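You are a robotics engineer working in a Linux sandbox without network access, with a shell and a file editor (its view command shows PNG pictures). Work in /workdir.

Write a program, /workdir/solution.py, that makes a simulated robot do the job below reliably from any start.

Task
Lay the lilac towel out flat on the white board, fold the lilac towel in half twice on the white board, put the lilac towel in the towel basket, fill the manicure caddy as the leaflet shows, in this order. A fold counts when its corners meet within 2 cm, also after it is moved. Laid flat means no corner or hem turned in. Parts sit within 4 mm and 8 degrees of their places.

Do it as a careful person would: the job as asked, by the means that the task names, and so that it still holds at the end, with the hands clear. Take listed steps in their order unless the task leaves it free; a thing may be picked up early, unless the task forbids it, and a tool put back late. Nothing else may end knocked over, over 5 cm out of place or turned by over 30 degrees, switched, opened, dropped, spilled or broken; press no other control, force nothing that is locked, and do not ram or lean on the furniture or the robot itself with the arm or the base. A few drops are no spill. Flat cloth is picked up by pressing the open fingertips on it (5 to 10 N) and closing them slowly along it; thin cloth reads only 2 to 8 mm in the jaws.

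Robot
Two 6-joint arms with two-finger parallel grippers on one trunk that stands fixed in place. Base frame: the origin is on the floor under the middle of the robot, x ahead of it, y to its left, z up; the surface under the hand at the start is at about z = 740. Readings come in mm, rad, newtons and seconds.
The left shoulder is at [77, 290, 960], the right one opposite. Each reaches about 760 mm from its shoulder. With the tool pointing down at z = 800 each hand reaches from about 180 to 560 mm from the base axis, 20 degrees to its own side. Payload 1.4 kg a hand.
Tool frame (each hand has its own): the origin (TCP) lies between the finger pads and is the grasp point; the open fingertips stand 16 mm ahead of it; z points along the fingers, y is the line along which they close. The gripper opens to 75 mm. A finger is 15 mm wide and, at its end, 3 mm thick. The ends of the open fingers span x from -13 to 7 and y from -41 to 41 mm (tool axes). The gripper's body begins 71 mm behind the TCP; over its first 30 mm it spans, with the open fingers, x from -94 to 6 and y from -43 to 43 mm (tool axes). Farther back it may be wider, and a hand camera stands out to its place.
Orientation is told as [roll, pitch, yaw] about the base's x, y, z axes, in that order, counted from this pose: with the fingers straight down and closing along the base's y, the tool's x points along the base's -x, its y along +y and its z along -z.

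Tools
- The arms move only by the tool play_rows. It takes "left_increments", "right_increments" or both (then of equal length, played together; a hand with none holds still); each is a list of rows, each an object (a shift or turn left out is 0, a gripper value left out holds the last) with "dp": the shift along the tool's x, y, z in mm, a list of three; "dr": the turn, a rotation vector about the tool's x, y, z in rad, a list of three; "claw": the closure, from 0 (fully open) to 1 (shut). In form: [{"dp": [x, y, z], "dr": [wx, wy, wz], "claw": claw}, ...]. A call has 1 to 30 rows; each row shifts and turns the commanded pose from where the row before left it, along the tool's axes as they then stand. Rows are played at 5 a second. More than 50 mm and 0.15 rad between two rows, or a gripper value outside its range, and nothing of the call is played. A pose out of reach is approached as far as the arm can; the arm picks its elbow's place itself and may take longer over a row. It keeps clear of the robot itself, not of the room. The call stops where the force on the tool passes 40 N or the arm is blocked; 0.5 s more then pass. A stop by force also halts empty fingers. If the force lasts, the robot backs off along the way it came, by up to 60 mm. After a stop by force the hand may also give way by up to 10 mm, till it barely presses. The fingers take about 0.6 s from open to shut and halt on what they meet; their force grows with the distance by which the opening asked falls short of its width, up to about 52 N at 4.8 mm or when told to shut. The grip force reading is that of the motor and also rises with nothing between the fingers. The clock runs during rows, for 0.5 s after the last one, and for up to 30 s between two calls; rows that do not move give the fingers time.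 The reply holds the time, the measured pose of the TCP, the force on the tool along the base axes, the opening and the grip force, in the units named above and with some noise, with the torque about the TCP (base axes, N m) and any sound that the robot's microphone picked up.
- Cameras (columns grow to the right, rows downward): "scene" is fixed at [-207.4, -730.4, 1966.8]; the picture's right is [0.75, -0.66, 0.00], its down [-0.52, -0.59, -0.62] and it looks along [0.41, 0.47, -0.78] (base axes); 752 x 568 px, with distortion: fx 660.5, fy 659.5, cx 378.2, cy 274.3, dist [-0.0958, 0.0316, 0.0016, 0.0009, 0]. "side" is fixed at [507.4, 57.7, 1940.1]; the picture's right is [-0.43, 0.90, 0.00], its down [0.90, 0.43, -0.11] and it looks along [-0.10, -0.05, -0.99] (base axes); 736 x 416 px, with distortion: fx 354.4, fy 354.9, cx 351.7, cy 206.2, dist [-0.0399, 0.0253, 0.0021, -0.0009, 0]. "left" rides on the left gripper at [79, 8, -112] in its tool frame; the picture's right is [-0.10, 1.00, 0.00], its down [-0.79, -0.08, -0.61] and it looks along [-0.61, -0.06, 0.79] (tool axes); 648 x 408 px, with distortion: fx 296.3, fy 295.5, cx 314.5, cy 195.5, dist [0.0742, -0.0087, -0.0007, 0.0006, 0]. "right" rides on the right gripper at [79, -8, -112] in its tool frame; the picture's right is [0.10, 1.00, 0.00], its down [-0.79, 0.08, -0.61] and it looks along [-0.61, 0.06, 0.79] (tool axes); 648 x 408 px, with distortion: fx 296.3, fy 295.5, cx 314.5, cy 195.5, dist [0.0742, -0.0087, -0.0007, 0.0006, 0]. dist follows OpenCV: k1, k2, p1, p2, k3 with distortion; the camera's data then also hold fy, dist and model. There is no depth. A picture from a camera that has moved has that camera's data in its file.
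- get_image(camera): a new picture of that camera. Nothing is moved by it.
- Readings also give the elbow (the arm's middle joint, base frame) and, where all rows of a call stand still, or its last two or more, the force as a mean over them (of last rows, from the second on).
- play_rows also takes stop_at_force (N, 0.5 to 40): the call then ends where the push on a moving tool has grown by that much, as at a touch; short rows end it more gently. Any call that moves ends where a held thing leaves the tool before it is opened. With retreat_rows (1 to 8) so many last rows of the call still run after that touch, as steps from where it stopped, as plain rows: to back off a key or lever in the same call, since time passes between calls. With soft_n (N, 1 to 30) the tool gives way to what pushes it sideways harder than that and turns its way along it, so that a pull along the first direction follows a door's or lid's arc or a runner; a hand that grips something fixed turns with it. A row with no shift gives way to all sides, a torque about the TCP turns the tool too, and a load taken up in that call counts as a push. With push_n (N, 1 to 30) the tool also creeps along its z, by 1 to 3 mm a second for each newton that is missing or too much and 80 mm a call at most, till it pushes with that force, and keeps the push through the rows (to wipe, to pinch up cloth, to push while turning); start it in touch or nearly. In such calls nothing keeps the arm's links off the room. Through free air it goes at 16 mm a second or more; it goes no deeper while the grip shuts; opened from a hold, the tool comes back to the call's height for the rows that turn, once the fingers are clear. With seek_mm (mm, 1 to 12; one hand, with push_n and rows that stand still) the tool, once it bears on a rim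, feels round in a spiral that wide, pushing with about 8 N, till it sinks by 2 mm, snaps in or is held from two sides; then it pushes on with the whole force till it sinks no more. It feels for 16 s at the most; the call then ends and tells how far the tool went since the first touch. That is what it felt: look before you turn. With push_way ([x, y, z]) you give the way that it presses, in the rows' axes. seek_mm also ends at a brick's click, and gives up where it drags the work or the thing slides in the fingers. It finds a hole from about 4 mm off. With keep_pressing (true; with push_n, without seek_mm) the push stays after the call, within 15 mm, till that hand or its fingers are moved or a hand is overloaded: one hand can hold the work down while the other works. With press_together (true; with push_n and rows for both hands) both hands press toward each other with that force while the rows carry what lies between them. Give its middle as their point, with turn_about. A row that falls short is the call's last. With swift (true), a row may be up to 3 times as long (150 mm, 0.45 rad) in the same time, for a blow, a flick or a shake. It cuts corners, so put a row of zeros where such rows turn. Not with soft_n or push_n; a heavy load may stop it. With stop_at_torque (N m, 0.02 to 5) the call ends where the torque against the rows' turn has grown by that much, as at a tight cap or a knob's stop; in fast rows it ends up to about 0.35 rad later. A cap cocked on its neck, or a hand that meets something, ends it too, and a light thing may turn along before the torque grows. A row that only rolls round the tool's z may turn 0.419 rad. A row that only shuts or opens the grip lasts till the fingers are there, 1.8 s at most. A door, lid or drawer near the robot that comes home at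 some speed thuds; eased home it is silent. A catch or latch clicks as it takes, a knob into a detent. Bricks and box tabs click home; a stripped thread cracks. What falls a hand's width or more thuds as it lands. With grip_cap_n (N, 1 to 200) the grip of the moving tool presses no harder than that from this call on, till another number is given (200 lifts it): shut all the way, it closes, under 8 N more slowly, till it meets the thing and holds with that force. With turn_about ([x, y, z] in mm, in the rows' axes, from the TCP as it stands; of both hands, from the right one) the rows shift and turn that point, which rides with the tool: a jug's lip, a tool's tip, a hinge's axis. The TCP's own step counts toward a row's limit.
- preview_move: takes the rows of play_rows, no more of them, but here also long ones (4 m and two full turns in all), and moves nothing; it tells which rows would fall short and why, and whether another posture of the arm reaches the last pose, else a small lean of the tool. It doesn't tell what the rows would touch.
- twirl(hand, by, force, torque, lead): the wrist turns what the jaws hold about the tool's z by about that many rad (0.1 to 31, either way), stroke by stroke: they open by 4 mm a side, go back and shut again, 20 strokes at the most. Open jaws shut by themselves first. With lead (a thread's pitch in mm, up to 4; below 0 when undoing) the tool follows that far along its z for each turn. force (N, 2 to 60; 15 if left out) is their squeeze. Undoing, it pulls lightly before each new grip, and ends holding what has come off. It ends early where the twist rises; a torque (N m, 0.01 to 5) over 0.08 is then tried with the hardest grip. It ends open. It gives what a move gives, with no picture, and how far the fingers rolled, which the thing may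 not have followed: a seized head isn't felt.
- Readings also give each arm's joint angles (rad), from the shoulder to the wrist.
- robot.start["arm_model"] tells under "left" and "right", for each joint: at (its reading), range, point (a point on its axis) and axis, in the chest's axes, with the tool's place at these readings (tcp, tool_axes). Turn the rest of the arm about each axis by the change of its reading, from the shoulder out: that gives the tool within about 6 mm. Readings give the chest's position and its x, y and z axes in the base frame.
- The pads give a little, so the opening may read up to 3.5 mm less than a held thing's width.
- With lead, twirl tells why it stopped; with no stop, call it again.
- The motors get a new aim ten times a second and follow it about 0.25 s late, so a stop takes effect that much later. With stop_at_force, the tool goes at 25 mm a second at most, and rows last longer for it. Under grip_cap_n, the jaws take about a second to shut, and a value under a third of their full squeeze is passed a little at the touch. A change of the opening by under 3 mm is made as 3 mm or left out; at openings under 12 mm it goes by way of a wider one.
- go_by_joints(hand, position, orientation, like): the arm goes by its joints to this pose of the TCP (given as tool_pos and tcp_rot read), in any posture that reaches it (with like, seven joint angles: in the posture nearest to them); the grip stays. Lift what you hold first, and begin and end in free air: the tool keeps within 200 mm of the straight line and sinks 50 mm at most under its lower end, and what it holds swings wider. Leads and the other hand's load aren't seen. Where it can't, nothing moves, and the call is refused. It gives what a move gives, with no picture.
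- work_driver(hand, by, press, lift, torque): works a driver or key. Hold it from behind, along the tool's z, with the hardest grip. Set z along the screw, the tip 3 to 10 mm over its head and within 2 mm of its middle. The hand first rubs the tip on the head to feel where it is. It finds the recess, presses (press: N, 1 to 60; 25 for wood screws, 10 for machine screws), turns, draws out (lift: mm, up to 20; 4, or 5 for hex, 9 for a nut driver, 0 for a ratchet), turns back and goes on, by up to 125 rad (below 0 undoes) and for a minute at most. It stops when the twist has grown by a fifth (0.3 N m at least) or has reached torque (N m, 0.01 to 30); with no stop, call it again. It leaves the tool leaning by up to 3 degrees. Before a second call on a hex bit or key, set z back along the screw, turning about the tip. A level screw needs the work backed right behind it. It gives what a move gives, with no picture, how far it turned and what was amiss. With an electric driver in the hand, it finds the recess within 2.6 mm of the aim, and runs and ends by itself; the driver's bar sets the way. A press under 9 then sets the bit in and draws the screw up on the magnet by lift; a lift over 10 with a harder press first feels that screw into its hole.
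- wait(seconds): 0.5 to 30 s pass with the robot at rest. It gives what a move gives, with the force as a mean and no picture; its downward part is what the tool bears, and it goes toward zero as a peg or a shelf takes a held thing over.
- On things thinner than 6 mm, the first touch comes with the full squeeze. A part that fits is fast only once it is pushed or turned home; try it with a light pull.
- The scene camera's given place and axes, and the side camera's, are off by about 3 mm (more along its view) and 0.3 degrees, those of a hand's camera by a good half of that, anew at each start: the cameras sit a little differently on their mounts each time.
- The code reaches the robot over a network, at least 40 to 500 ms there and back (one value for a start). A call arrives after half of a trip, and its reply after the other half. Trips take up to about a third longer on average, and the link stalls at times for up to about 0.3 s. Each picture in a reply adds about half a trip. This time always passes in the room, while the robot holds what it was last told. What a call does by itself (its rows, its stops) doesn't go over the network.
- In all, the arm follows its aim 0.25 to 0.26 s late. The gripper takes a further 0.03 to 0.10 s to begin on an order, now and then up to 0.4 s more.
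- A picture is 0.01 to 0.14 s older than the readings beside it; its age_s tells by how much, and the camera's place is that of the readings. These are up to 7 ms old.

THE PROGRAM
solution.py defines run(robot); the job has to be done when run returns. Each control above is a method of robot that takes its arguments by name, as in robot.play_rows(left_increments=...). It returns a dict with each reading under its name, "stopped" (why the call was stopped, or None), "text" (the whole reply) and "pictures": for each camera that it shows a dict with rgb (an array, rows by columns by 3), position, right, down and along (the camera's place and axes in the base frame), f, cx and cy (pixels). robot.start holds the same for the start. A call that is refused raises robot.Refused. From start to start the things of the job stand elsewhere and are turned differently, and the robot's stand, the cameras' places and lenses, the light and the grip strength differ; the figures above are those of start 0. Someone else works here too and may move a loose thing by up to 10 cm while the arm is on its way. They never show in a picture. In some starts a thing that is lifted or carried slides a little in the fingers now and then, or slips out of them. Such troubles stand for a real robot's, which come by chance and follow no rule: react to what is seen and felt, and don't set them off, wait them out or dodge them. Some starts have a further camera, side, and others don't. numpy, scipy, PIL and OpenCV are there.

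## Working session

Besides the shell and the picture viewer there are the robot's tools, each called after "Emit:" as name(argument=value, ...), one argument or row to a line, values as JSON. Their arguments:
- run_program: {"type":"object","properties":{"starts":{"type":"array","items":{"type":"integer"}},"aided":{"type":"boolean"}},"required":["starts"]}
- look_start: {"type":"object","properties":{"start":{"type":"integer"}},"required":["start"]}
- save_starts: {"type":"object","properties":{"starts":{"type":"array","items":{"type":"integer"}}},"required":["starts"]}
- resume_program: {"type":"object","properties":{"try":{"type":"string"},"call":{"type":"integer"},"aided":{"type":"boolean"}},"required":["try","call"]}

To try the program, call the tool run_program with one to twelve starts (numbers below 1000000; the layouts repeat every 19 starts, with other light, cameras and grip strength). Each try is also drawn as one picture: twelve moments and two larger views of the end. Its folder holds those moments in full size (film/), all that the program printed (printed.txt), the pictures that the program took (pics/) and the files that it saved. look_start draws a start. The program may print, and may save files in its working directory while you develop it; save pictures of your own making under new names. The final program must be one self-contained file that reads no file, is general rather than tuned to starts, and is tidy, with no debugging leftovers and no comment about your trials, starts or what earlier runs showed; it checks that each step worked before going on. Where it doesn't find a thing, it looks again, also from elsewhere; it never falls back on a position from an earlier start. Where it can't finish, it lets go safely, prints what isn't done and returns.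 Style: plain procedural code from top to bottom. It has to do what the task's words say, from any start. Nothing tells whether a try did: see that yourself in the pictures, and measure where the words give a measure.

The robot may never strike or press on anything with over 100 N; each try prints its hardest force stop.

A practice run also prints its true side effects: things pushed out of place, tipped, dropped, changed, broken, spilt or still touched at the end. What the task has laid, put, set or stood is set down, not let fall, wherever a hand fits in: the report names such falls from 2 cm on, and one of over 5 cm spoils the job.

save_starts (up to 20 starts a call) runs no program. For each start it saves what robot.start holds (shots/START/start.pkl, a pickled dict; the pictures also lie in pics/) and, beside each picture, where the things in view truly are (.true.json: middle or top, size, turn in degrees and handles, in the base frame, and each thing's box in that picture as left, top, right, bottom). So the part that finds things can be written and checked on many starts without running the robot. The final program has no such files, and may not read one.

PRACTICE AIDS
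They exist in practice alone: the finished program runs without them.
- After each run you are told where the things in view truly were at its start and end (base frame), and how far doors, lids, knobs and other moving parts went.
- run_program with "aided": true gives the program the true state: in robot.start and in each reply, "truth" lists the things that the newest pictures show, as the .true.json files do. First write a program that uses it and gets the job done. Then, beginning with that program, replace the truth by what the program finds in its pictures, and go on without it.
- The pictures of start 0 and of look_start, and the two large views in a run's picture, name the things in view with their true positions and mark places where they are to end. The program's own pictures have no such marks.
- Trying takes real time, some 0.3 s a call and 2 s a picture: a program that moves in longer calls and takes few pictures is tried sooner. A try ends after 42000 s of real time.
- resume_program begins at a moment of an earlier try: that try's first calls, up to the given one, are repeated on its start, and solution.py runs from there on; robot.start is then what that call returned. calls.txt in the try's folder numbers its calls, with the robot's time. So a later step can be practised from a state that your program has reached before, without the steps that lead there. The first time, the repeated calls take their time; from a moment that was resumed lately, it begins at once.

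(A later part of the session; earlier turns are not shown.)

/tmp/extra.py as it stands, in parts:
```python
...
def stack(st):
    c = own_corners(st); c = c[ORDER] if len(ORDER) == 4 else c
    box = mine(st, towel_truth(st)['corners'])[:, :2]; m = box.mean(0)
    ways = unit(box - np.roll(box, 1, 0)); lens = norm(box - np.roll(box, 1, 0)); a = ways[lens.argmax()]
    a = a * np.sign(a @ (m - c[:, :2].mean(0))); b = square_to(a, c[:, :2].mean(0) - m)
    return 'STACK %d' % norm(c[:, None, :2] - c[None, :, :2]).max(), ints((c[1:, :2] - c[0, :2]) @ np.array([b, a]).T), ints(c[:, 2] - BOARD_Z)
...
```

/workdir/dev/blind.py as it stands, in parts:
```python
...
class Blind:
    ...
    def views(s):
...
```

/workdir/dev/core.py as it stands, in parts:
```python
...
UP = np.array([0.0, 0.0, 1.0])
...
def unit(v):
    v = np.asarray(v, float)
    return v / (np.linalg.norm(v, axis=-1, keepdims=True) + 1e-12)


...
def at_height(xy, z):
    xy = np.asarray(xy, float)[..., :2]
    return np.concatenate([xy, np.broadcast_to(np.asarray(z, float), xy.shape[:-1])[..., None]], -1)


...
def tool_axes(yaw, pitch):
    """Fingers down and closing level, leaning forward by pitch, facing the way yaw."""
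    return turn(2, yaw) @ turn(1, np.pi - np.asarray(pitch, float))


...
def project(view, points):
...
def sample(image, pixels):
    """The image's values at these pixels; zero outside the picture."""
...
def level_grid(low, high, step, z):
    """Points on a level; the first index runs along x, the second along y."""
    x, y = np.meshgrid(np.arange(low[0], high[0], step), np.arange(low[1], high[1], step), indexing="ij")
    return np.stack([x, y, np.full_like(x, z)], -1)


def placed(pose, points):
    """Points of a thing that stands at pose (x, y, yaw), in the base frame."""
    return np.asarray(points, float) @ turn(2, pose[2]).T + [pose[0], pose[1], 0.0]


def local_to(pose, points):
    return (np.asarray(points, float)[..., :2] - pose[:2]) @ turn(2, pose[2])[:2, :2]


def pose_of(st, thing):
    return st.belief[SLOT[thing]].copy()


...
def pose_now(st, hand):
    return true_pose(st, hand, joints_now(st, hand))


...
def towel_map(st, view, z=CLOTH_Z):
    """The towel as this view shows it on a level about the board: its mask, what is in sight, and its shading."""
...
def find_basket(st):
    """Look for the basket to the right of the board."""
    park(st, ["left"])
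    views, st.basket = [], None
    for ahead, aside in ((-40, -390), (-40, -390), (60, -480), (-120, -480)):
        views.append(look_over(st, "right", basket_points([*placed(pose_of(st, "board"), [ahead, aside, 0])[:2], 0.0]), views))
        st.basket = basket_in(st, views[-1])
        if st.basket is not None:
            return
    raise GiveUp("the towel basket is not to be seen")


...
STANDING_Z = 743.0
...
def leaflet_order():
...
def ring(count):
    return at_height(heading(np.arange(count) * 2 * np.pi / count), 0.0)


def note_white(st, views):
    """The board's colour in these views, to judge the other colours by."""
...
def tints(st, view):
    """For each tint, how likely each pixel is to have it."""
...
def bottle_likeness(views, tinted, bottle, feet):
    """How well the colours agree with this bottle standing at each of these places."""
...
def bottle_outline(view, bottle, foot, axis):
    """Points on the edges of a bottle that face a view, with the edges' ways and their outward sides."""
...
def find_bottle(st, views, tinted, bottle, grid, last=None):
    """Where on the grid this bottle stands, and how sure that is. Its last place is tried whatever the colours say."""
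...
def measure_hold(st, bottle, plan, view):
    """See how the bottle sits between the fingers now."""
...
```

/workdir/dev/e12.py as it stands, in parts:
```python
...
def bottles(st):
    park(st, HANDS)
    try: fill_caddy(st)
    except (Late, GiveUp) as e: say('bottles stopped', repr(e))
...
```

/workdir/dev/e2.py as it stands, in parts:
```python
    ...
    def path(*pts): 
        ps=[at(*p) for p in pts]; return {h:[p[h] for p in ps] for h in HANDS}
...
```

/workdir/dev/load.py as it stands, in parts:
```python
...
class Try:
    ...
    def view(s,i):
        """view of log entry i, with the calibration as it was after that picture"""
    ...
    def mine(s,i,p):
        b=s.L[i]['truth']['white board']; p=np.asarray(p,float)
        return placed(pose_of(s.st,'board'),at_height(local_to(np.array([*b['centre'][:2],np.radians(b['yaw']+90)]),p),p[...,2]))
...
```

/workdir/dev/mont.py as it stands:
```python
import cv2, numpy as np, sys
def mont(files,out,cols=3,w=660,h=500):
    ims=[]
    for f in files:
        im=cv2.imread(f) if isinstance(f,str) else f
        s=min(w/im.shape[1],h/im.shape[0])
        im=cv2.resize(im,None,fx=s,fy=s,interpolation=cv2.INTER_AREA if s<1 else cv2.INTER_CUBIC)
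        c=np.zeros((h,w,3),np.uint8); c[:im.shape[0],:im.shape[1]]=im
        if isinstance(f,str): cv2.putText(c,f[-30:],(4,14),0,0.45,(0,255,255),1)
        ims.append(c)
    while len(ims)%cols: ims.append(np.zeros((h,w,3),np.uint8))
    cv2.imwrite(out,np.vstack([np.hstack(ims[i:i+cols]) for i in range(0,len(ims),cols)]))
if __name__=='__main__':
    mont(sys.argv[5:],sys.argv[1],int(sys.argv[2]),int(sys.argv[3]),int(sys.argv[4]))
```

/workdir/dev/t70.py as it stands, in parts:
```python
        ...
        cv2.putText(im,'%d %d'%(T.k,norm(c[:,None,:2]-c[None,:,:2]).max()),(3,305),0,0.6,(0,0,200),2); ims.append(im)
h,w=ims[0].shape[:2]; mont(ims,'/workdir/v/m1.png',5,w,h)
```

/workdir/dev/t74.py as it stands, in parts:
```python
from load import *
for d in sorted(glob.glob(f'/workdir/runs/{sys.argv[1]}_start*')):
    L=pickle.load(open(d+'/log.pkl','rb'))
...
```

View /workdir/v/b157.png

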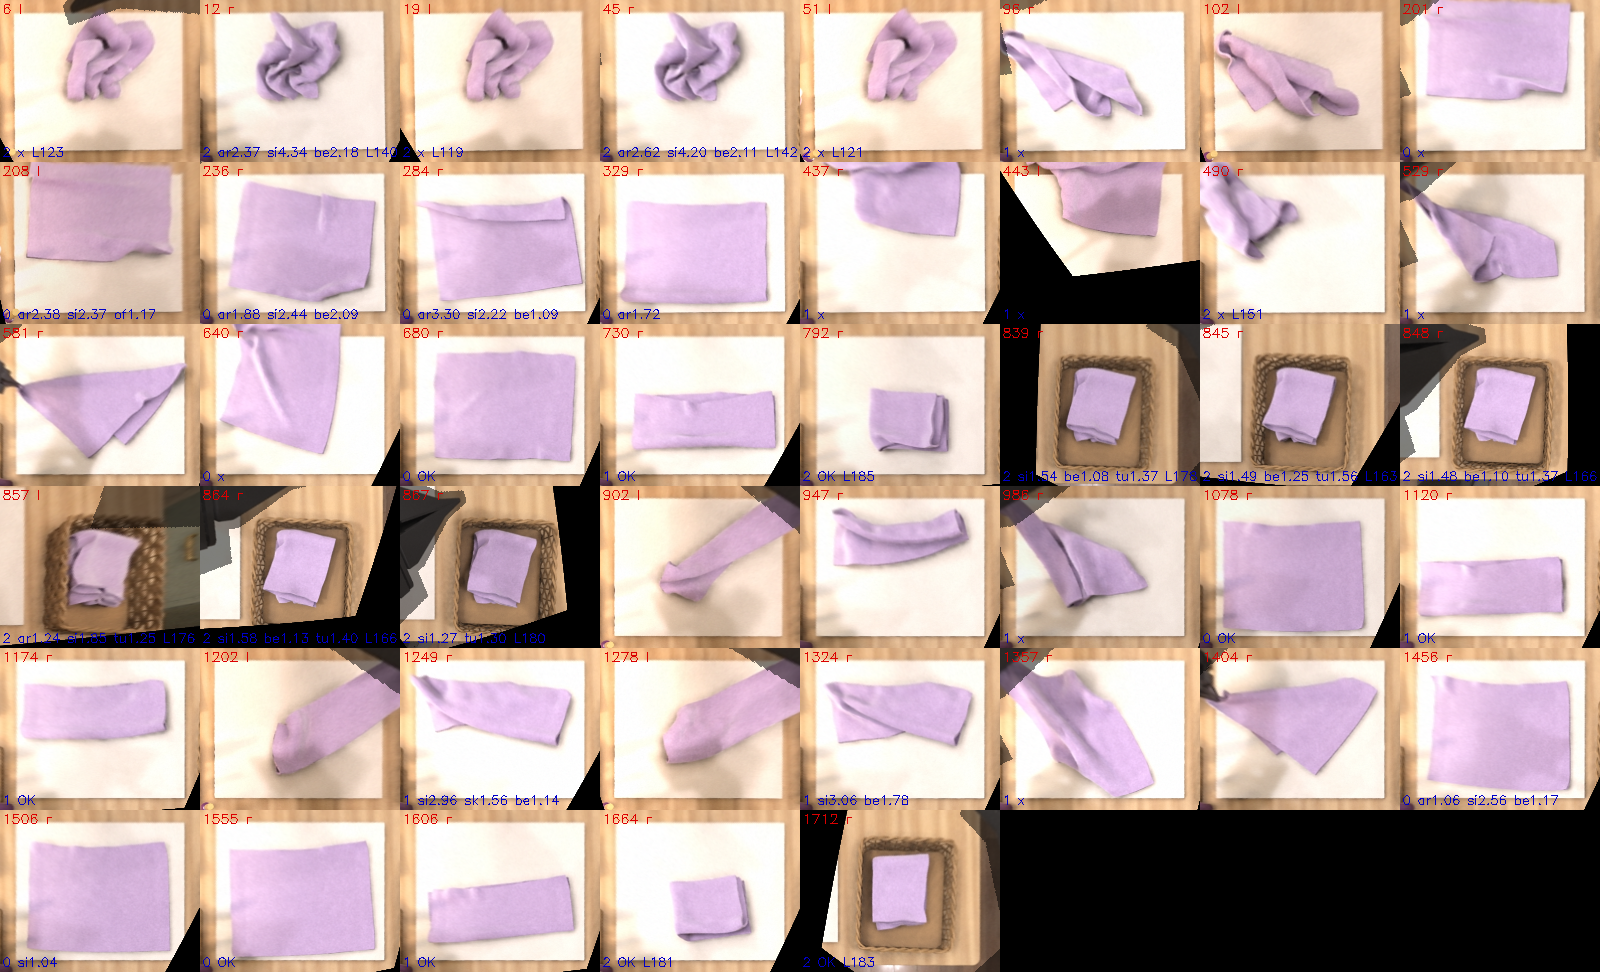

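View /workdir/v/b159.png

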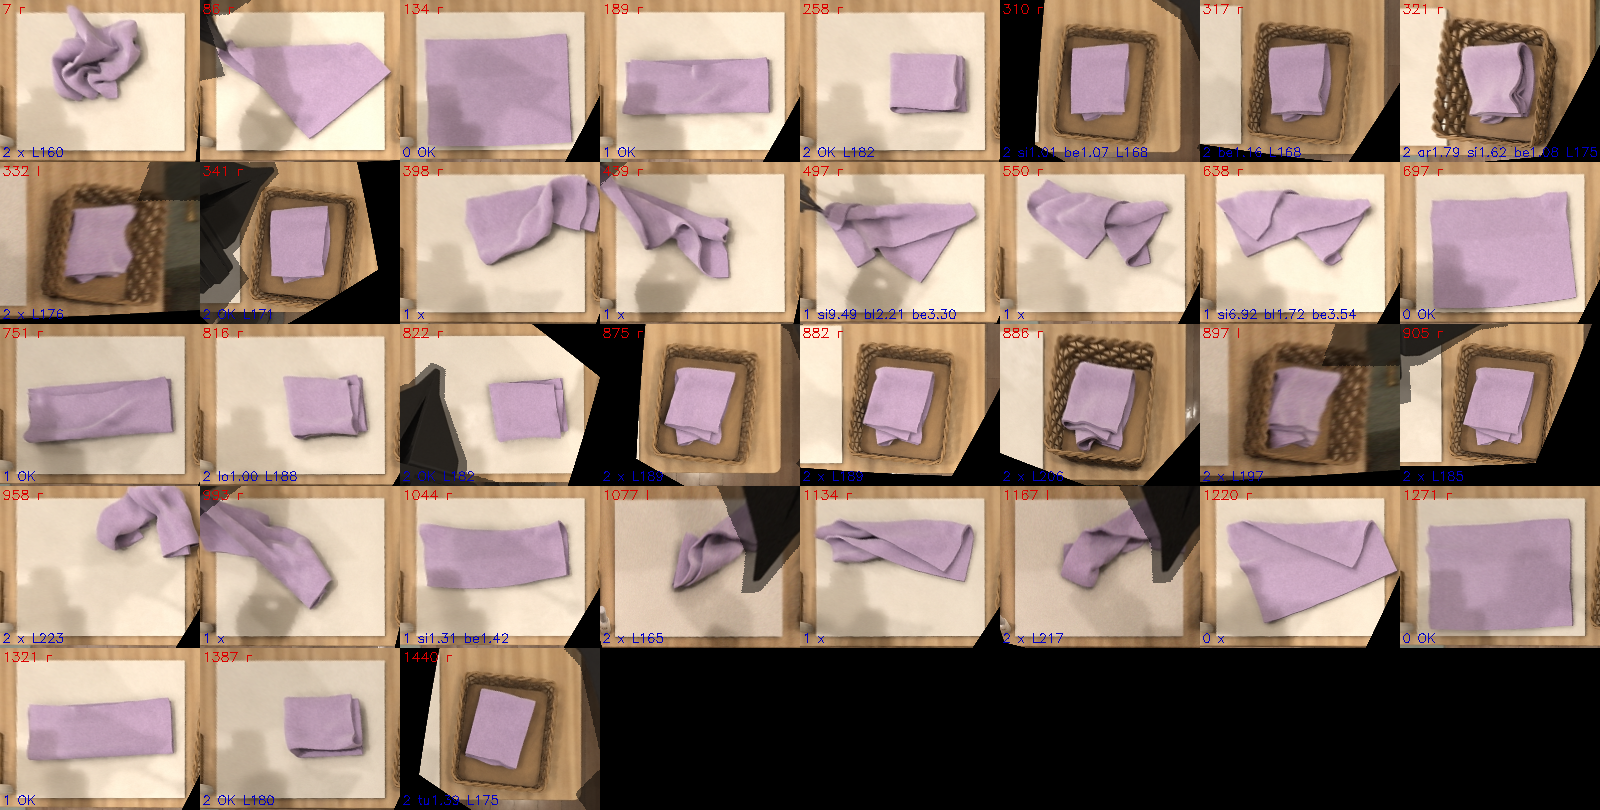

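```bash
cd /workdir/dev; cat > t76.py <<'E'
from blind import *
ims=[]
for d in sorted(glob.glob(f'/workdir/runs/{sys.argv[1]}_start*')):
    B=Blind(d); st=B.st; last=-99; prev=None; tp=-999
    kb=[t for c in ('scene','left','right') for t in json.load(open(f'/workdir/shots/{B.k}/pics/000_{c}.true.json'))['things'] if t['name']=='towel basket' and 'centre' in t][0]
    for v in B.views():
        if v.tool[2]<930 or v.name!='right': continue
        tw=towel_map(st,v,762)
        if not 17000<tw.area<36000: continue
        m=tw.grid[tw.mask].mean(0); b=pose_of(st,'board')
        if local_to(b,m)[1]>-280:
            if v.t-tp>25: prev=(v,m)
            tp=v.t; continue
        if v.t-last>100 and prev:
            for w,c,yaw in ((prev[0],prev[1],b[2]+np.pi/2),(v,np.array(kb['centre'][:2]),np.radians(kb['yaw']+90))):
                g=placed([*c,yaw],level_grid((-135,-110),(135,110),1.1,762)); im=np.ascontiguousarray(sample(w.rgb,project(w,g))[...,::-1].astype(np.uint8))
                cv2.putText(im,'%d %.0f'%(B.k,w.t),(2,14),0,0.5,(0,0,220),1); ims.append(im)
        last=v.t
h,w=ims[0].shape[:2]; mont(ims,'/workdir/v/m1.png',8,w,h); print(len(ims))
E
time python3 t76.py 026
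```

```text
Traceback (most recent call last):
  File "/workdir/dev/t76.py", line 5, in <module>
    kb=[t for c in ('scene','left','right') for t in json.load(open(f'/workdir/shots/{B.k}/pics/000_{c}.true.json'))['things'] if t['name']=='towel basket' and 'centre' in t][0]
       ~~~~~~~~~~~~~~~~~~~~~~~~~~~~~~~~~~~~~~~~~~~~~~~~~~~~~~~~~~~~~~~~~~~~~~~~~~~~~~~~~~~~~~~~~~~~~~~~~~~~~~~~~~~~~~~~~~~~~~~~~~~~~~~~~~~~~~~~~~~~~~~~~~~~~~~~~~~~~~~~~~~~~~~^^^
IndexError: list index out of range

real	0m27.649s
user	0m26.445s
sys	0m0.861s
```

View /workdir/v/m1.png

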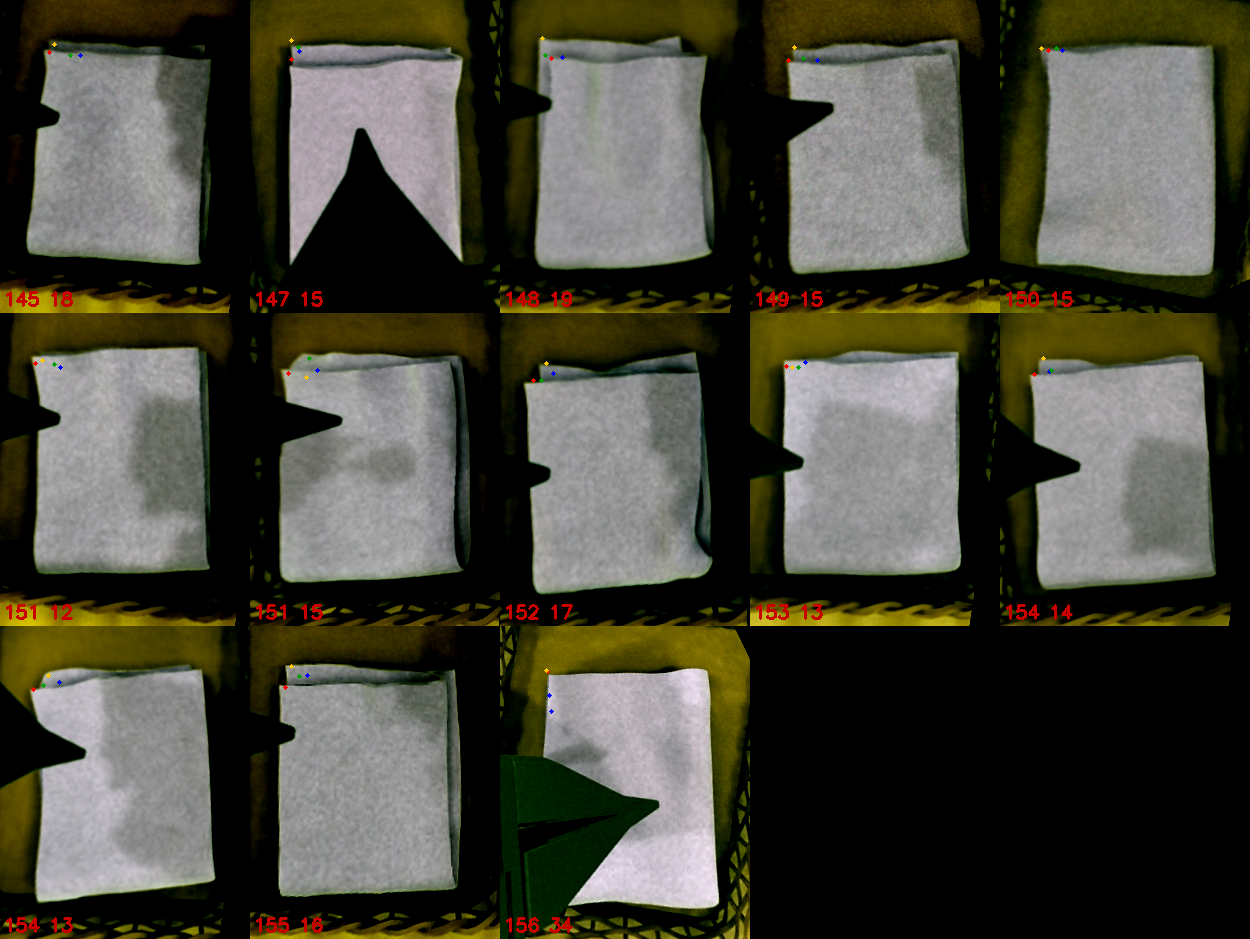

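```bash
cd /workdir/dev; python3 - <<'E'
s=open('t76.py').read()
s=s.replace("""    kb=[t for c in ('scene','left','right') for t in json.load(open(f'/workdir/shots/{B.k}/pics/000_{c}.true.json'))['things'] if t['name']=='towel basket' and 'centre' in t][0]""",
"""    kb=[t for k in (B.k,B.k%19) for f in glob.glob(f'/workdir/shots/{k}/pics/000_*.true.json') for t in json.load(open(f))['things'] if t['name']=='towel basket' and 'centre' in t][0]""")
open('t76.py','w').write(s)
E
time python3 t76.py 026
```

```text
36
real	0m36.840s
user	0m35.880s
sys	0m1.181s
```

View /workdir/v/m1.png

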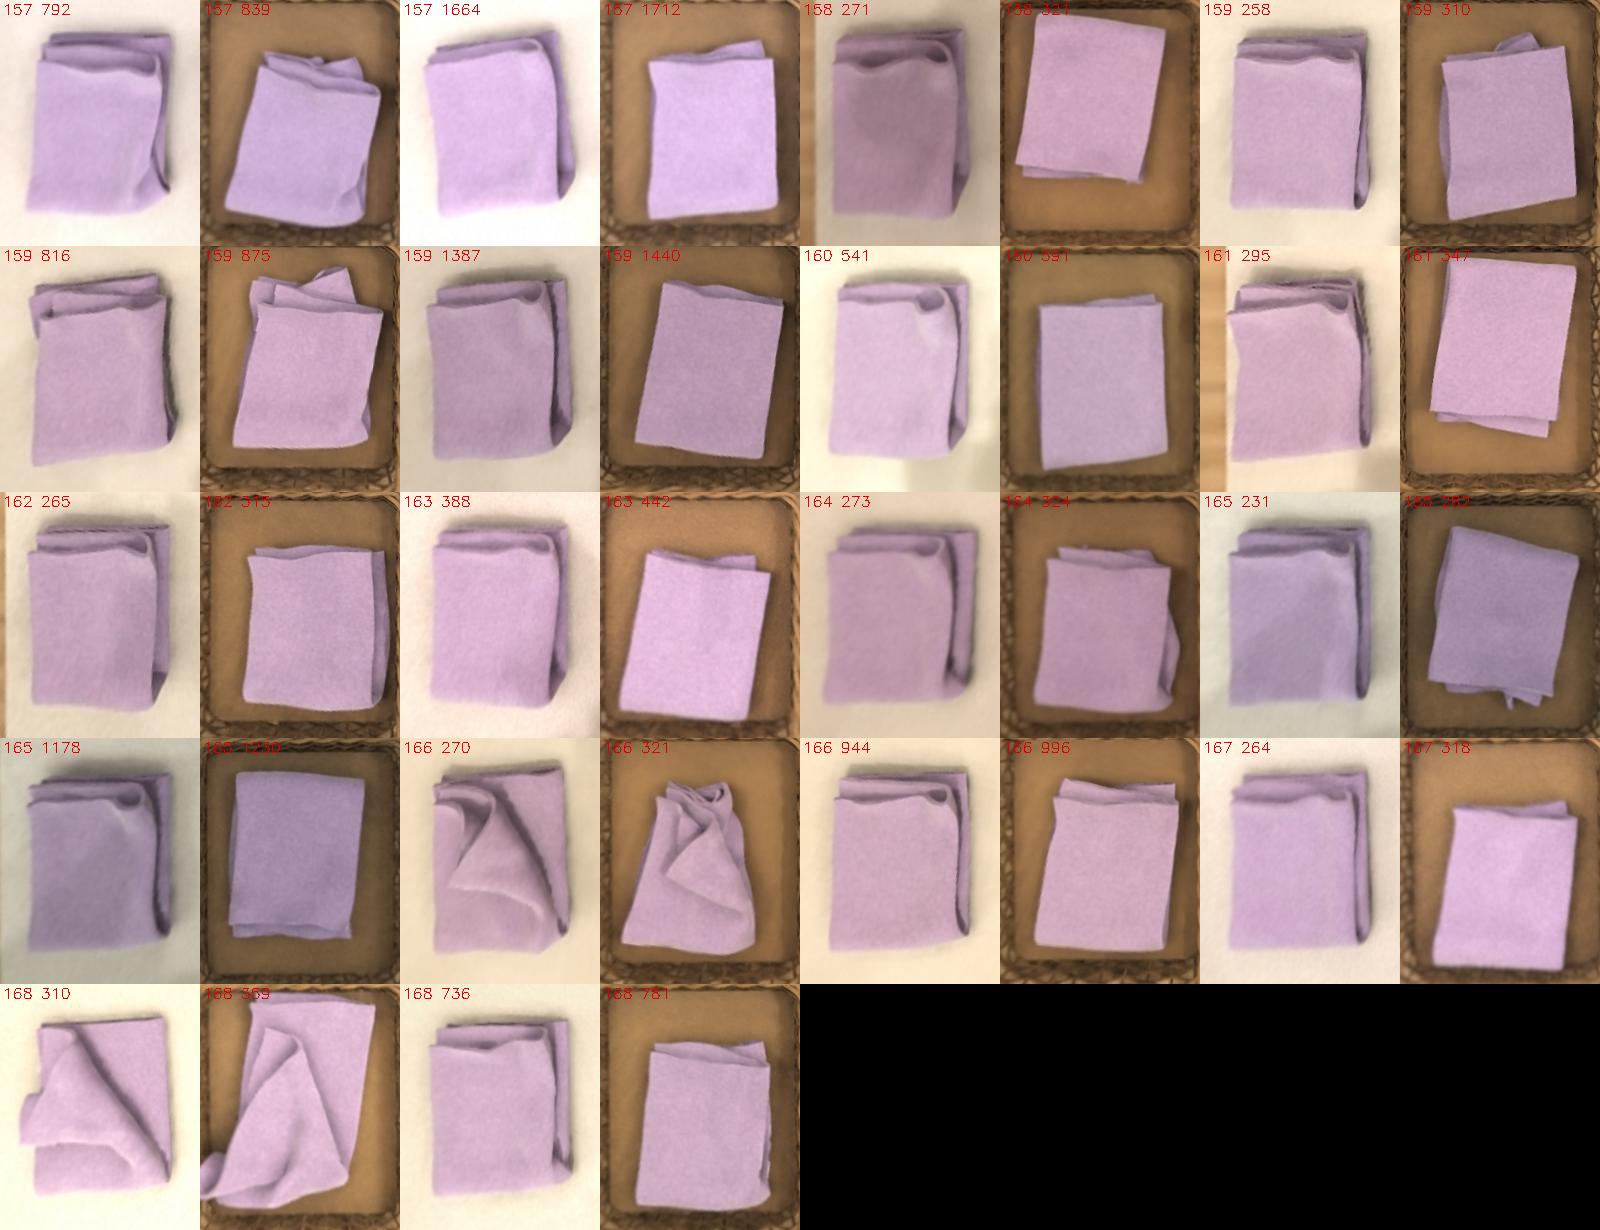

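```bash
cd /workdir/dev; cat > t77.py <<'E'
from blind import *
B=Blind(f'/workdir/runs/026_start{sys.argv[1]}'); t0=float(sys.argv[2]); V=[v for v in B.views() if v.t>t0]
print([(int(v.t),v.name[0],v.ok) for v in V])
ims=[]
for v in V[int(sys.argv[3]):int(sys.argv[4])]:
    im=np.ascontiguousarray(v.rgb[...,::-1]); cv2.putText(im,'%.0f'%v.t,(2,24),0,0.8,(0,0,220),2); ims.append(im)
mont(ims,'/workdir/v/m1.png',3,530,334)
E
python3 t77.py 157 1715 0 6; cp ../v/m1.png ../v/m2.png; python3 t77.py 161 350 0 1
```

```text
[(1720, 'l', True), (1724, 'l', True), (1728, 'l', True), (1735, 'l', False), (1746, 'l', True), (1753, 'l', False), (1760, 'l', False), (1766, 'l', True), (1779, 'l', False), (1782, 'l', False), (1800, 'l', True), (1813, 'l', True), (1816, 'l', True)]
[(356, 'l', True), (360, 'l', True), (366, 'l', True), (372, 'l', False), (379, 'l', True), (393, 'l', False), (397, 'l', False), (417, 'l', False), (433, 'l', True), (436, 'l', False), (457, 'l', True), (473, 'l', True), (476, 'l', True), (497, 'l', False), (514, 'l', False), (519, 'l', False), (534, 'l', False), (539, 'l', False), (552, 'l', False), (556, 'l', False), (571, 'l', False), (575, 'l', False), (596, 'l', False), (609, 'l', False), (613, 'l', False), (635, 'l', True), (651, 'l', True), (654, 'l', True), (676, 'l', False), (688, 'l', True), (692, 'l', True), (711, 'l', False), (715, 'l', True), (723, 'l', False), (729, 'l', True), (738, 'l', True), (742, 'l', True), (747, 'l', True), (753, 'l', True), (761, 'l', True), (773, 'l', False), (782, 'l', False)]
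```

View /workdir/v/m2.png

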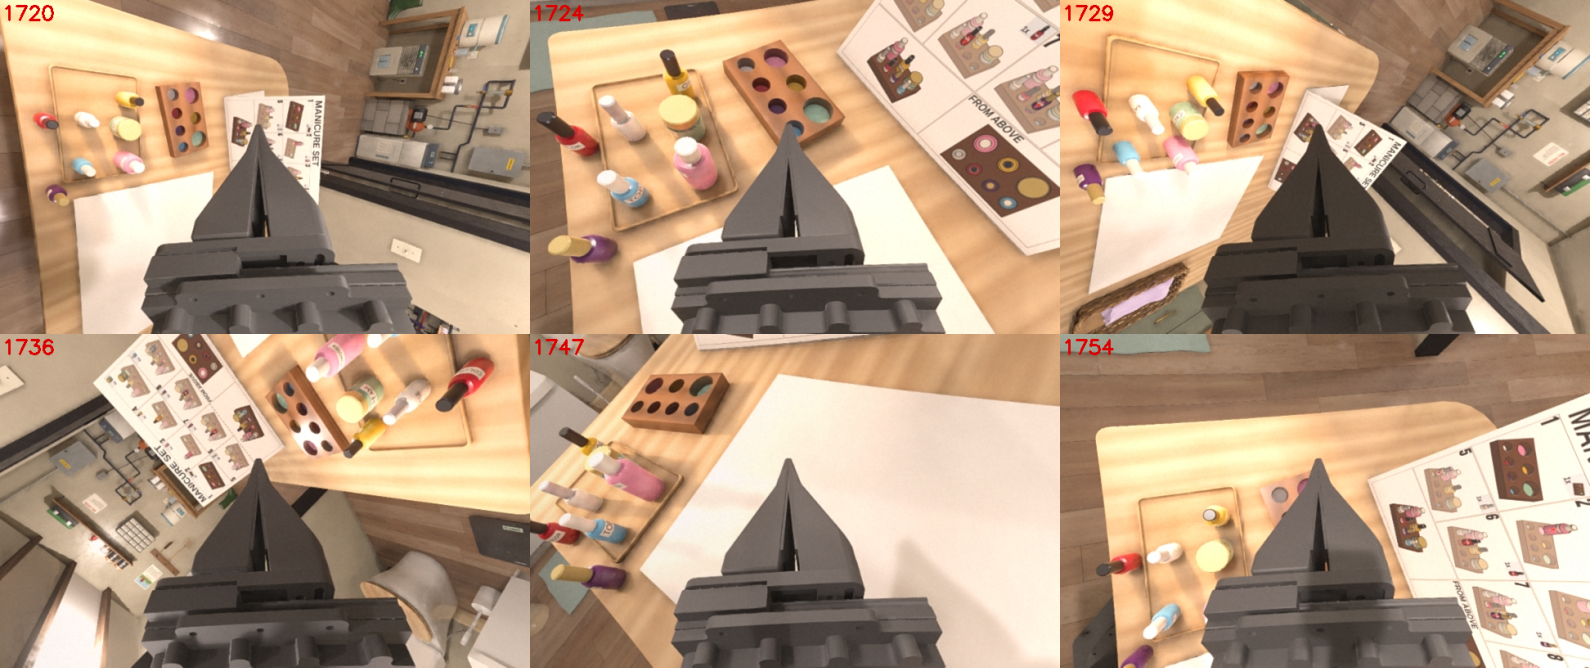

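```bash
cd /workdir/dev; cat > t78.py <<'E'
from blind import *
k=sys.argv[1]; B=Blind(f'/workdir/runs/026_start{k}'); t0=float(sys.argv[2]); V=[v for v in B.views() if v.t>t0][:int(sys.argv[3])]; st=B.st
N={'remover':'remover bottle','cuticle oil':'cuticle oil bottle','hand cream':'hand cream pot','base coat':'base coat bottle','red lacquer':'red lacquer bottle','plum lacquer':'plum lacquer bottle','top coat':'top coat bottle'}
T={t['name']:t for f in glob.glob(f'/workdir/shots/{k}/pics/000_*.true.json') for t in json.load(open(f))['things'] if 'centre' in t}
board=pose_of(st,'board'); grid=level_grid((150, board[1] + 90), (board[0] + 300, board[1] + 760), 4.0, STANDING_Z)
for n in range(3,len(V)+1):
    views=V[:n]; note_white(st,views); tinted=[tints(st,v) for v in views]; print(n,'white',st.white)
    for b in st.bottles: b.foot=None
    for b in sorted(st.bottles,key=lambda b:b.tint=='white'):
        sure,foot=find_bottle(st,views,tinted,b,grid[grid[:,0,0]<board[0]+190]); b.foot=foot if sure>0.12 else None
        true=at_height(T[N[b.name]]['centre'],743); near=level_grid(true[:2]-12,true[:2]+13,3.,743)
        print('  ',b.name,'%.2f'%sure,None if foot is None else (foot-true).round(),'like %.2f'%bottle_likeness(views,tinted,b,near).max())
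b=st.bottles[2]
for v in V:
    true=at_height(T[N[b.name]]['centre'],743); tw=unit((v.place-true)*[1,1,0])
    for name,p in (('body',true+23*tw+np.linspace(4,34,6)[:,None]*UP),('cap',true+54*UP+ring(3)*8)):
        c=sample(v.soft,project(v,p)); l=np.log(c/st.white); print(int(v.t),name,np.median(c,0),np.round(np.median(np.stack([l[:,0]-l[:,1],l[:,2]-l[:,1],l.mean(1)],-1),0),2).tolist())
E
python3 t78.py 157 1715 6
```

```text
3 white [257.5 250.6 229.8]
   remover 0.40 [-4.  1.  2.] like 0.65
   cuticle oil 0.28 [-5. -0.  4.] like 0.35
   hand cream 0.11 [-5.  1.  4.] like 0.31
   red lacquer 0.39 [-4.  0.  0.] like 0.57
   plum lacquer 0.25 [-4.  1. -0.] like 0.39
   top coat 0.48 [-4.  1.  3.] like 0.72
   base coat 0.35 [-4.  1.  3.] like 0.61
4 white [257.5 250.9 230.1]
   remover 0.40 [-4.  1.  2.] like 0.64
   cuticle oil 0.28 [-5. -0.  4.] like 0.38
   hand cream 0.10 [-5.  0.  3.] like 0.26
   red lacquer 0.36 [-5.  0. -0.] like 0.56
   plum lacquer 0.24 [-4.  1. -0.] like 0.37
   top coat 0.41 [-5.  2.  2.] like 0.69
   base coat 0.34 [-4.  1.  3.] like 0.60
5 white [257.3 246.3 226.4]
   remover 0.41 [-4.  1.  2.] like 0.65
   cuticle oil 0.24 [-4.  0.  3.] like 0.37
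   hand cream 0.09 [-4.  0.  3.] like 0.25
   red lacquer 0.34 [-4.  0. -1.] like 0.55
   plum lacquer 0.29 [-5.  1. -2.] like 0.44
   top coat 0.45 [-5.  2.  2.] like 0.68
   base coat 0.32 [-4.  1.  3.] like 0.55
6 white [257.3 246.3 226.4]
   remover 0.41 [-4.  1.  2.] like 0.64
   cuticle oil 0.23 [-4. -0.  3.] like 0.35
   hand cream 0.08 [-5.  1.  3.] like 0.23
   red lacquer 0.26 [-4.  1. -1.] like 0.55
   plum lacquer 0.26 [-5.  1. -2.] like 0.43
   top coat 0.38 [-5.  2.  2.] like 0.68
   base coat 0.26 [-4.  2.  3.] like 0.53
1720 body [250.2 225.  179.2] [0.03999999910593033, -0.1599999964237213, -0.11999999731779099]
1720 cap [257.9 250.3 178.3] [-0.009999999776482582, -0.25999999046325684, -0.07000000029802322]
1724 body [131.8 113.5  86.9] [0.10000000149011612, -0.18000000715255737, -0.800000011920929]
1724 cap [257.3 243.7 173.7] [0.009999999776482582, -0.25999999046325684, -0.09000000357627869]
1728 body [235.3 231.4 177.7] [-0.029999999329447746, -0.18000000715255737, -0.12999999523162842]
1728 cap [257.7 256.1 181.2] [-0.03999999910593033, -0.25999999046325684, -0.05999999865889549]
1735 body [154.2 136.5 102.9] [0.07999999821186066, -0.18000000715255737, -0.6399999856948853]
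1735 cap [257.6 257.6 200.4] [-0.03999999910593033, -0.17000000178813934, -0.019999999552965164]
1746 body [210.3 124.2 132.3] [0.47999998927116394, 0.15000000596046448, -0.47999998927116394]
1746 cap [252.2 237.7 222.4] [0.019999999552965164, 0.019999999552965164, -0.019999999552965164]
1753 body [174.2 136.9 101.9] [0.1899999976158142, -0.2199999988079071, -0.5899999737739563]
1753 cap [257.3 257.4 197.7] [-0.03999999910593033, -0.18000000715255737, -0.029999999329447746]
```

```bash
cd /workdir/dev; python3 t77.py 161 490 0 12 >/dev/null; awk '$2>490 && $2<600' ../runs/026_start161/calls.txt | awk '{printf "%s:%s%s ", $1,$2,($4=="get_image"?"*":"")}'
```

```text
195:490.7 196:494.5 197:496.6 198:497.1* 199:499.9 200:501.5 201:503.0 202:505.9 203:508.9 204:514.0 205:514.5* 206:519.3 207:519.7* 208:521.7 209:526.4 210:529.2 211:532.3 212:534.5 213:534.9* 214:539.1 215:539.5* 216:545.1 217:547.7 218:550.8 219:552.4 220:552.8* 221:556.2 222:556.6* 223:558.6 224:563.8 225:566.3 226:569.5 227:571.0 228:571.4* 229:574.8 230:575.2* 231:577.2 232:582.4 233:584.7 234:586.4 235:589.2 236:593.4 237:595.7 238:596.2* 239:599.0 
```

View /workdir/v/m1.png

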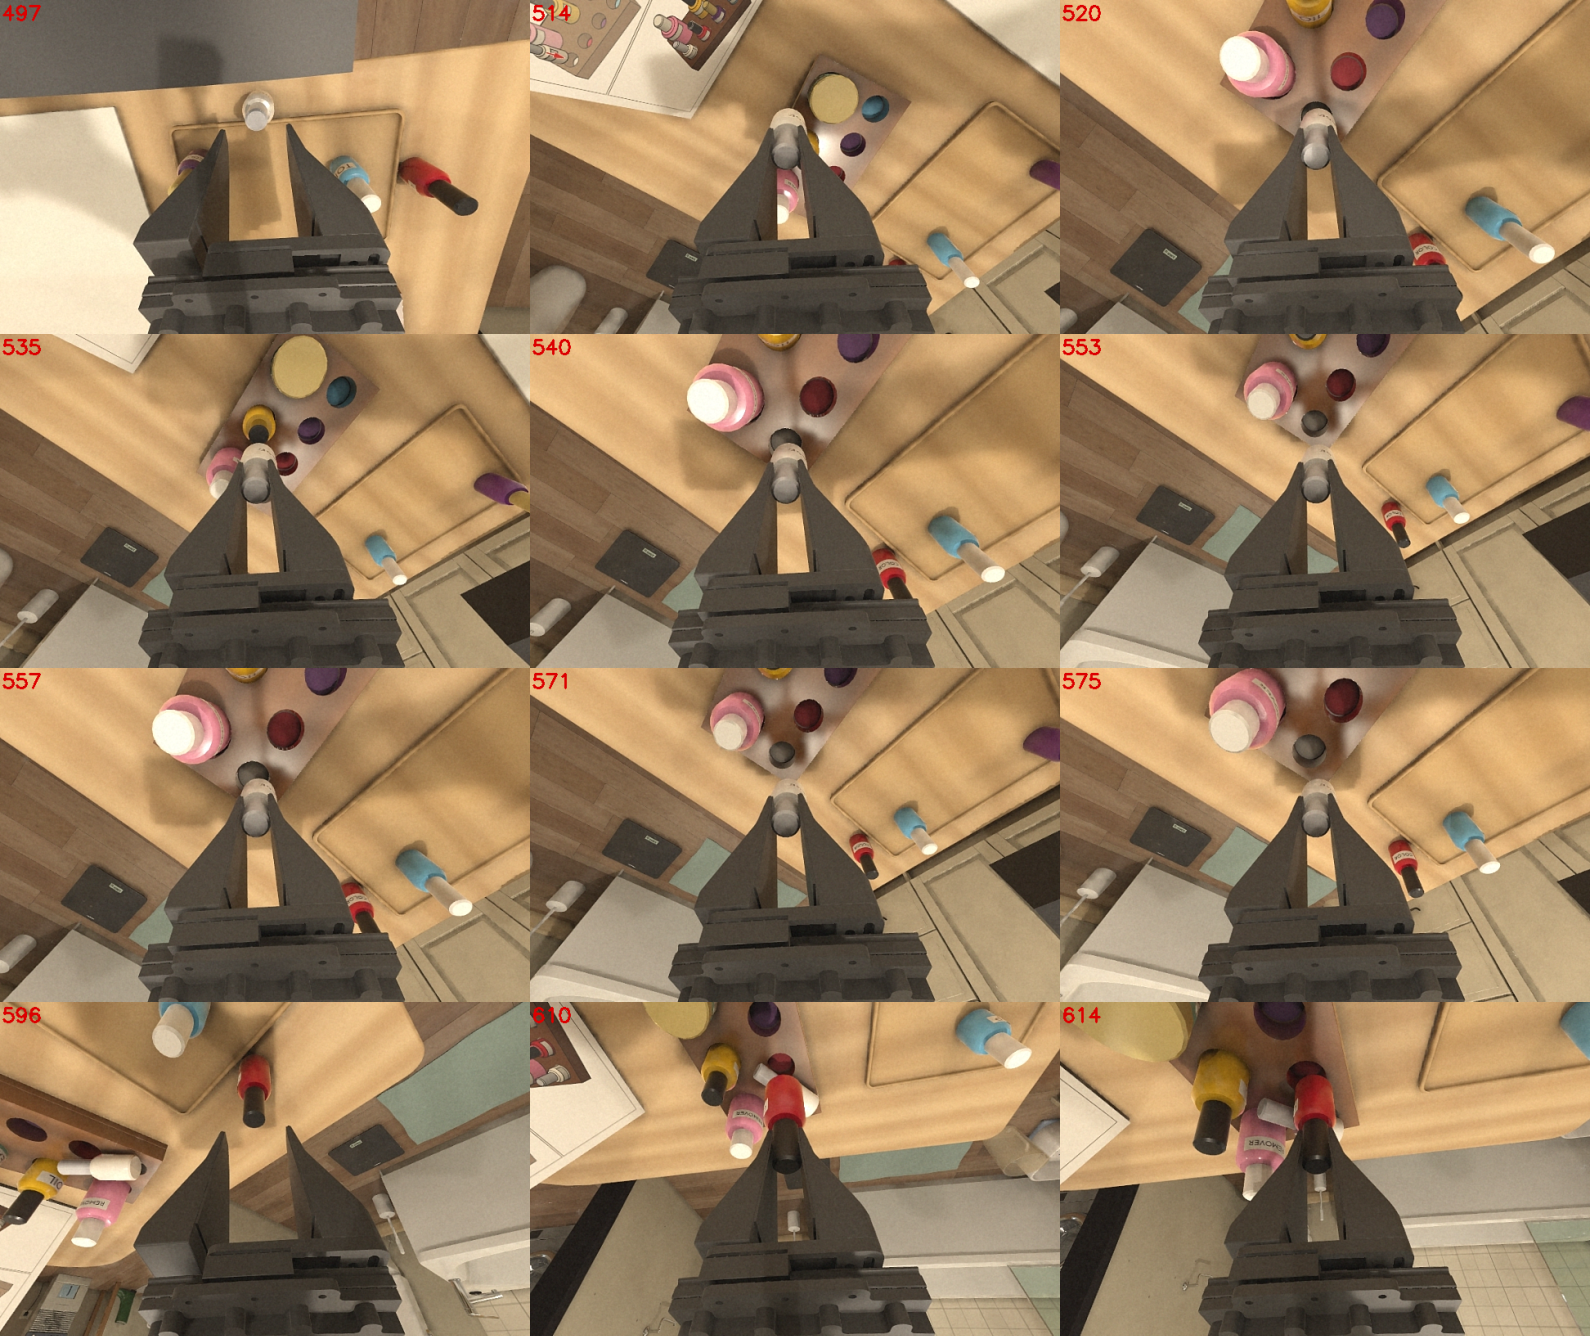

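```bash
cd /workdir/dev; cat > t79.py <<'E'
from blind import *
import core
B=Blind('/workdir/runs/026_start161'); st=B.st; V=[]
for v in B.views():
    if 496<v.t<578: V.append(v)
    st.reply['left_grip_width']=14.5 if v.t>496 else 0
b=st.bottles[3]; R=V[0].tool_axes
plan=SimpleNamespace(hold=62,foot=-62*UP@R,axis=UP@R); plan.foot[1]=plan.axis[1]=0; print(plan.foot,plan.axis.round(2).tolist())
fb=core.fit_bottle; F=[]
def spy(*a,**k): r=fb(*a,**k); F.append(r[2]); return r
core.fit_bottle=spy; ims=[]; first=plan.foot.copy(),plan.axis.copy()
for v in V[1:]:
    F.clear(); measure_hold(st,b,plan,v); print(int(v.t),plan.foot,plan.axis.round(2).tolist(),'fit %.2f max %.2f'%(F[0],max(F)),'tool',v.tool,'foot0',v.tool+v.tool_axes@first[0])
    im=cv2.resize(np.ascontiguousarray(v.rgb[110:230,260:380,::-1]),None,fx=3.3,fy=3.3,interpolation=cv2.INTER_CUBIC)
    for (f,a),col in ((first,(0,200,0)),((plan.foot,plan.axis),(0,0,255))):
        for p in project(v,bottle_outline(v,b,v.tool+v.tool_axes@f,v.tool_axes@a)[0]): cv2.circle(im,tuple(np.int32((p-(260,110)+0.5)*3.3)),1,col,-1)
    ims.append(im)
mont(ims,'/workdir/v/m1.png',4,396,396)
E
python3 t79.py
```

```text
[-18.9   0.   59. ] [0.31, 0.0, -0.95]
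514 [-15.2   1.   67.9] [0.2, -0.01, -0.98] fit 0.35 max 0.60 tool [531.8 426.1 909.6] foot0 [531.  427.5 847.6]
519 [-14.7   1.4  67.3] [0.19, -0.01, -0.98] fit 0.60 max 0.60 tool [423.8 517.5 843.4] foot0 [426.9 514.3 781.6]
534 [-10.6   3.1  80.8] [0.06, -0.02, -1.0] fit 0.45 max 0.63 tool [491.9 455.7 910. ] foot0 [485.9 460.9 848.5]
539 [-9.7 -0.2 71.9] [0.04, -0.0, -1.0] fit 0.48 max 0.63 tool [427.7 513.1 846.9] foot0 [424.6 516.6 785.1]
552 [-10.7  -0.2  72.6] [0.05, -0.0, -1.0] fit 0.50 max 0.56 tool [442.6 497.5 909.3] foot0 [430.3 508.7 849.5]
556 [-9.4 -2.3 72.1] [0.03, 0.01, -1.0] fit 0.59 max 0.62 tool [426.  512.9 845.7] foot0 [422.6 515.9 783.9]
571 [-9.4 -2.3 72.1] [0.03, 0.01, -1.0] fit 0.41 max 0.53 tool [440.6 498.4 909. ] foot0 [427.4 509.4 849.5]
575 [-8.7 -2.7 72.2] [0.02, 0.01, -1.0] fit 0.48 max 0.52 tool [428.1 508.9 859.8] foot0 [413.  523.4 801.4]
```

View /workdir/v/m1.png

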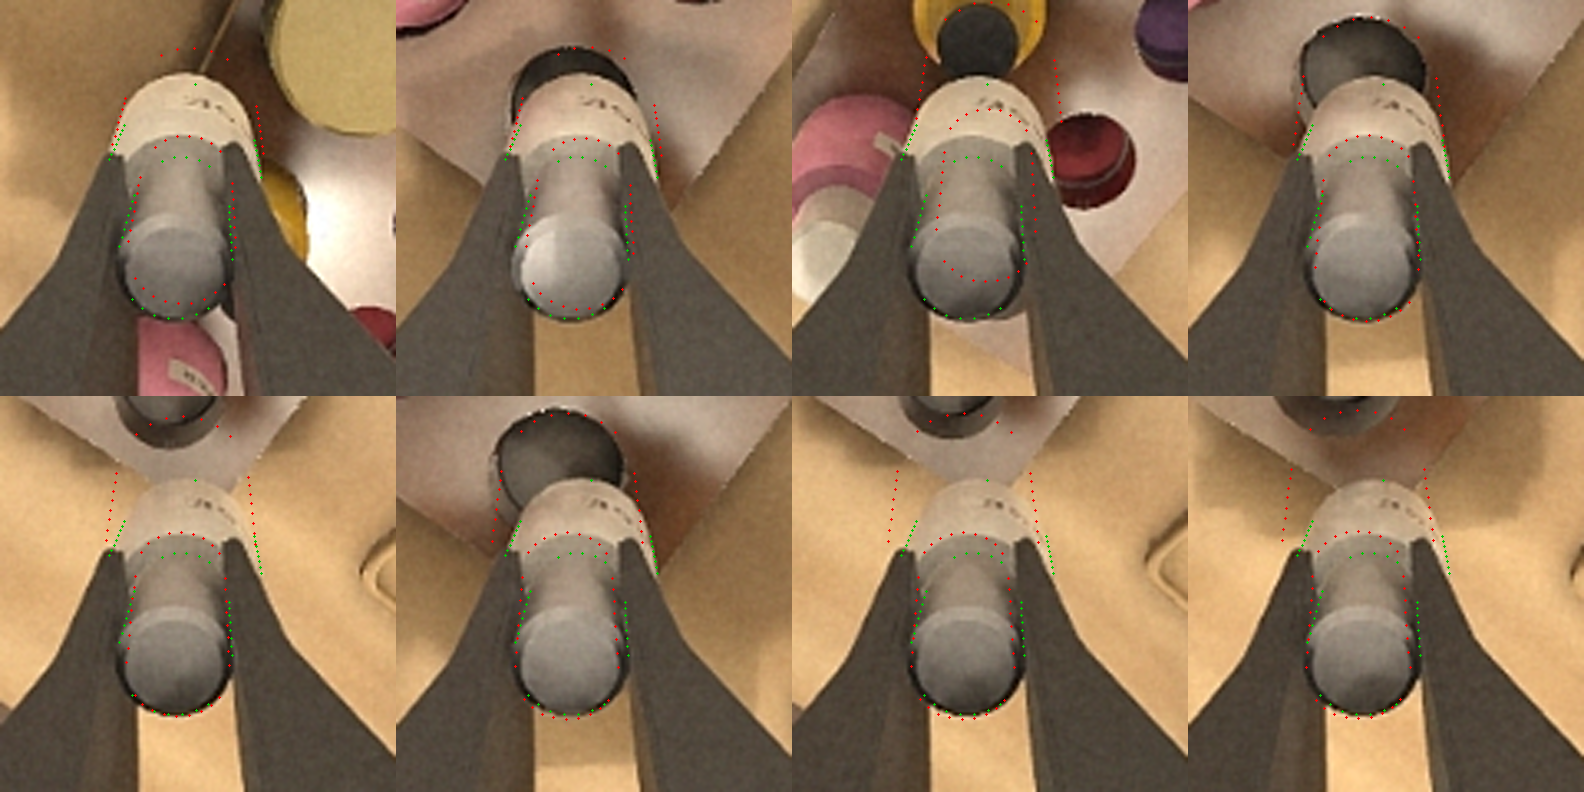

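```bash
cd /workdir/dev; cat > t80.py <<'E'
from load import *
N={'remover':'remover bottle','cuticle oil':'cuticle oil bottle','hand cream':'hand cream pot','base coat':'base coat bottle','red lacquer':'red lacquer bottle','plum lacquer':'plum lacquer bottle','top coat':'top coat bottle'}
D=[]
for d in sorted(glob.glob('/workdir/runs/0[12]*_start*')):
    if not os.path.exists(d+'/log.pkl'): continue
    L=pickle.load(open(d+'/log.pkl','rb'))
    if not any(l['tag'].startswith('look_with_bottle') for l in L): continue
    T=Try(d); st=T.st; seq=None
    for i,l in enumerate(L):
        if l['call']=='play_rows' and 'grip_cap_n' in l['kw'] and l['tag'].startswith('take_bottle'):
            name=l['tag'][12:]; b=[b for b in leaflet_order() if b.name==name][0]
            st.belief=l['belief'].copy(); st.seen_at=dict(l['seen_at']); st.reply=l['r']; p,R=pose_now(st,'left')
            t=L[i-2]['truth'][N[name]]; foot=T.mine(i,np.array(t['centre'])-[0,0,b.height/2])
            f=(foot-p)@R; a=UP@R; f[1]=a[1]=0; hold=min(b.holds,key=lambda h:abs(h-(p-foot)[2]))
            seq=dict(d=os.path.basename(d),name=name,foot=f,axis=a,hold=hold,shots=[]); D.append(seq)
        if l['call']=='get_image' and l['tag'].startswith(('look_with_bottle','stand_bottle')) and seq and i in T.file:
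            v=T.view(i); t=l['truth'][N[seq['name']]]; c=(T.mine(i,t['centre'])-v.tool)@v.tool_axes
            v.rgb=v.rgb.copy(); del v.soft
            seq['shots'].append(dict(i=i,view=v,centre=c,tilt=t['tilt'],w=st.reply['left_grip_width']))
D=[s for s in D if s['shots']]; print(len(D),sum(len(s['shots']) for s in D),sorted({s['d'][:3] for s in D})); print(t)
for s in D:
    for h in s['shots']:
        v=h['view']; v.rgb=cv2.imencode('.png',v.rgb[60:300,200:440])[1]; v.free=np.packbits(v.free)
pickle.dump(D,open('/tmp/hold.pkl','wb'))
E
time python3 t80.py; ls -la /tmp/hold.pkl
```

```text
210 557 ['012', '016', '017', '024', '025']
{'name': 'cuticle oil bottle', 'centre': [597.0, 400.0, 809.0], 'size': [32.0, 32.0, 82.0], 'yaw': -106.0, 'tilt': 10, 'foot_top_z': [764.0, 853.0]}
-rw-r--r-- 1 agent agent 66409226 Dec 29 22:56 /tmp/hold.pkl
real	0m20.870s
user	0m15.441s
sys	0m1.381s
```

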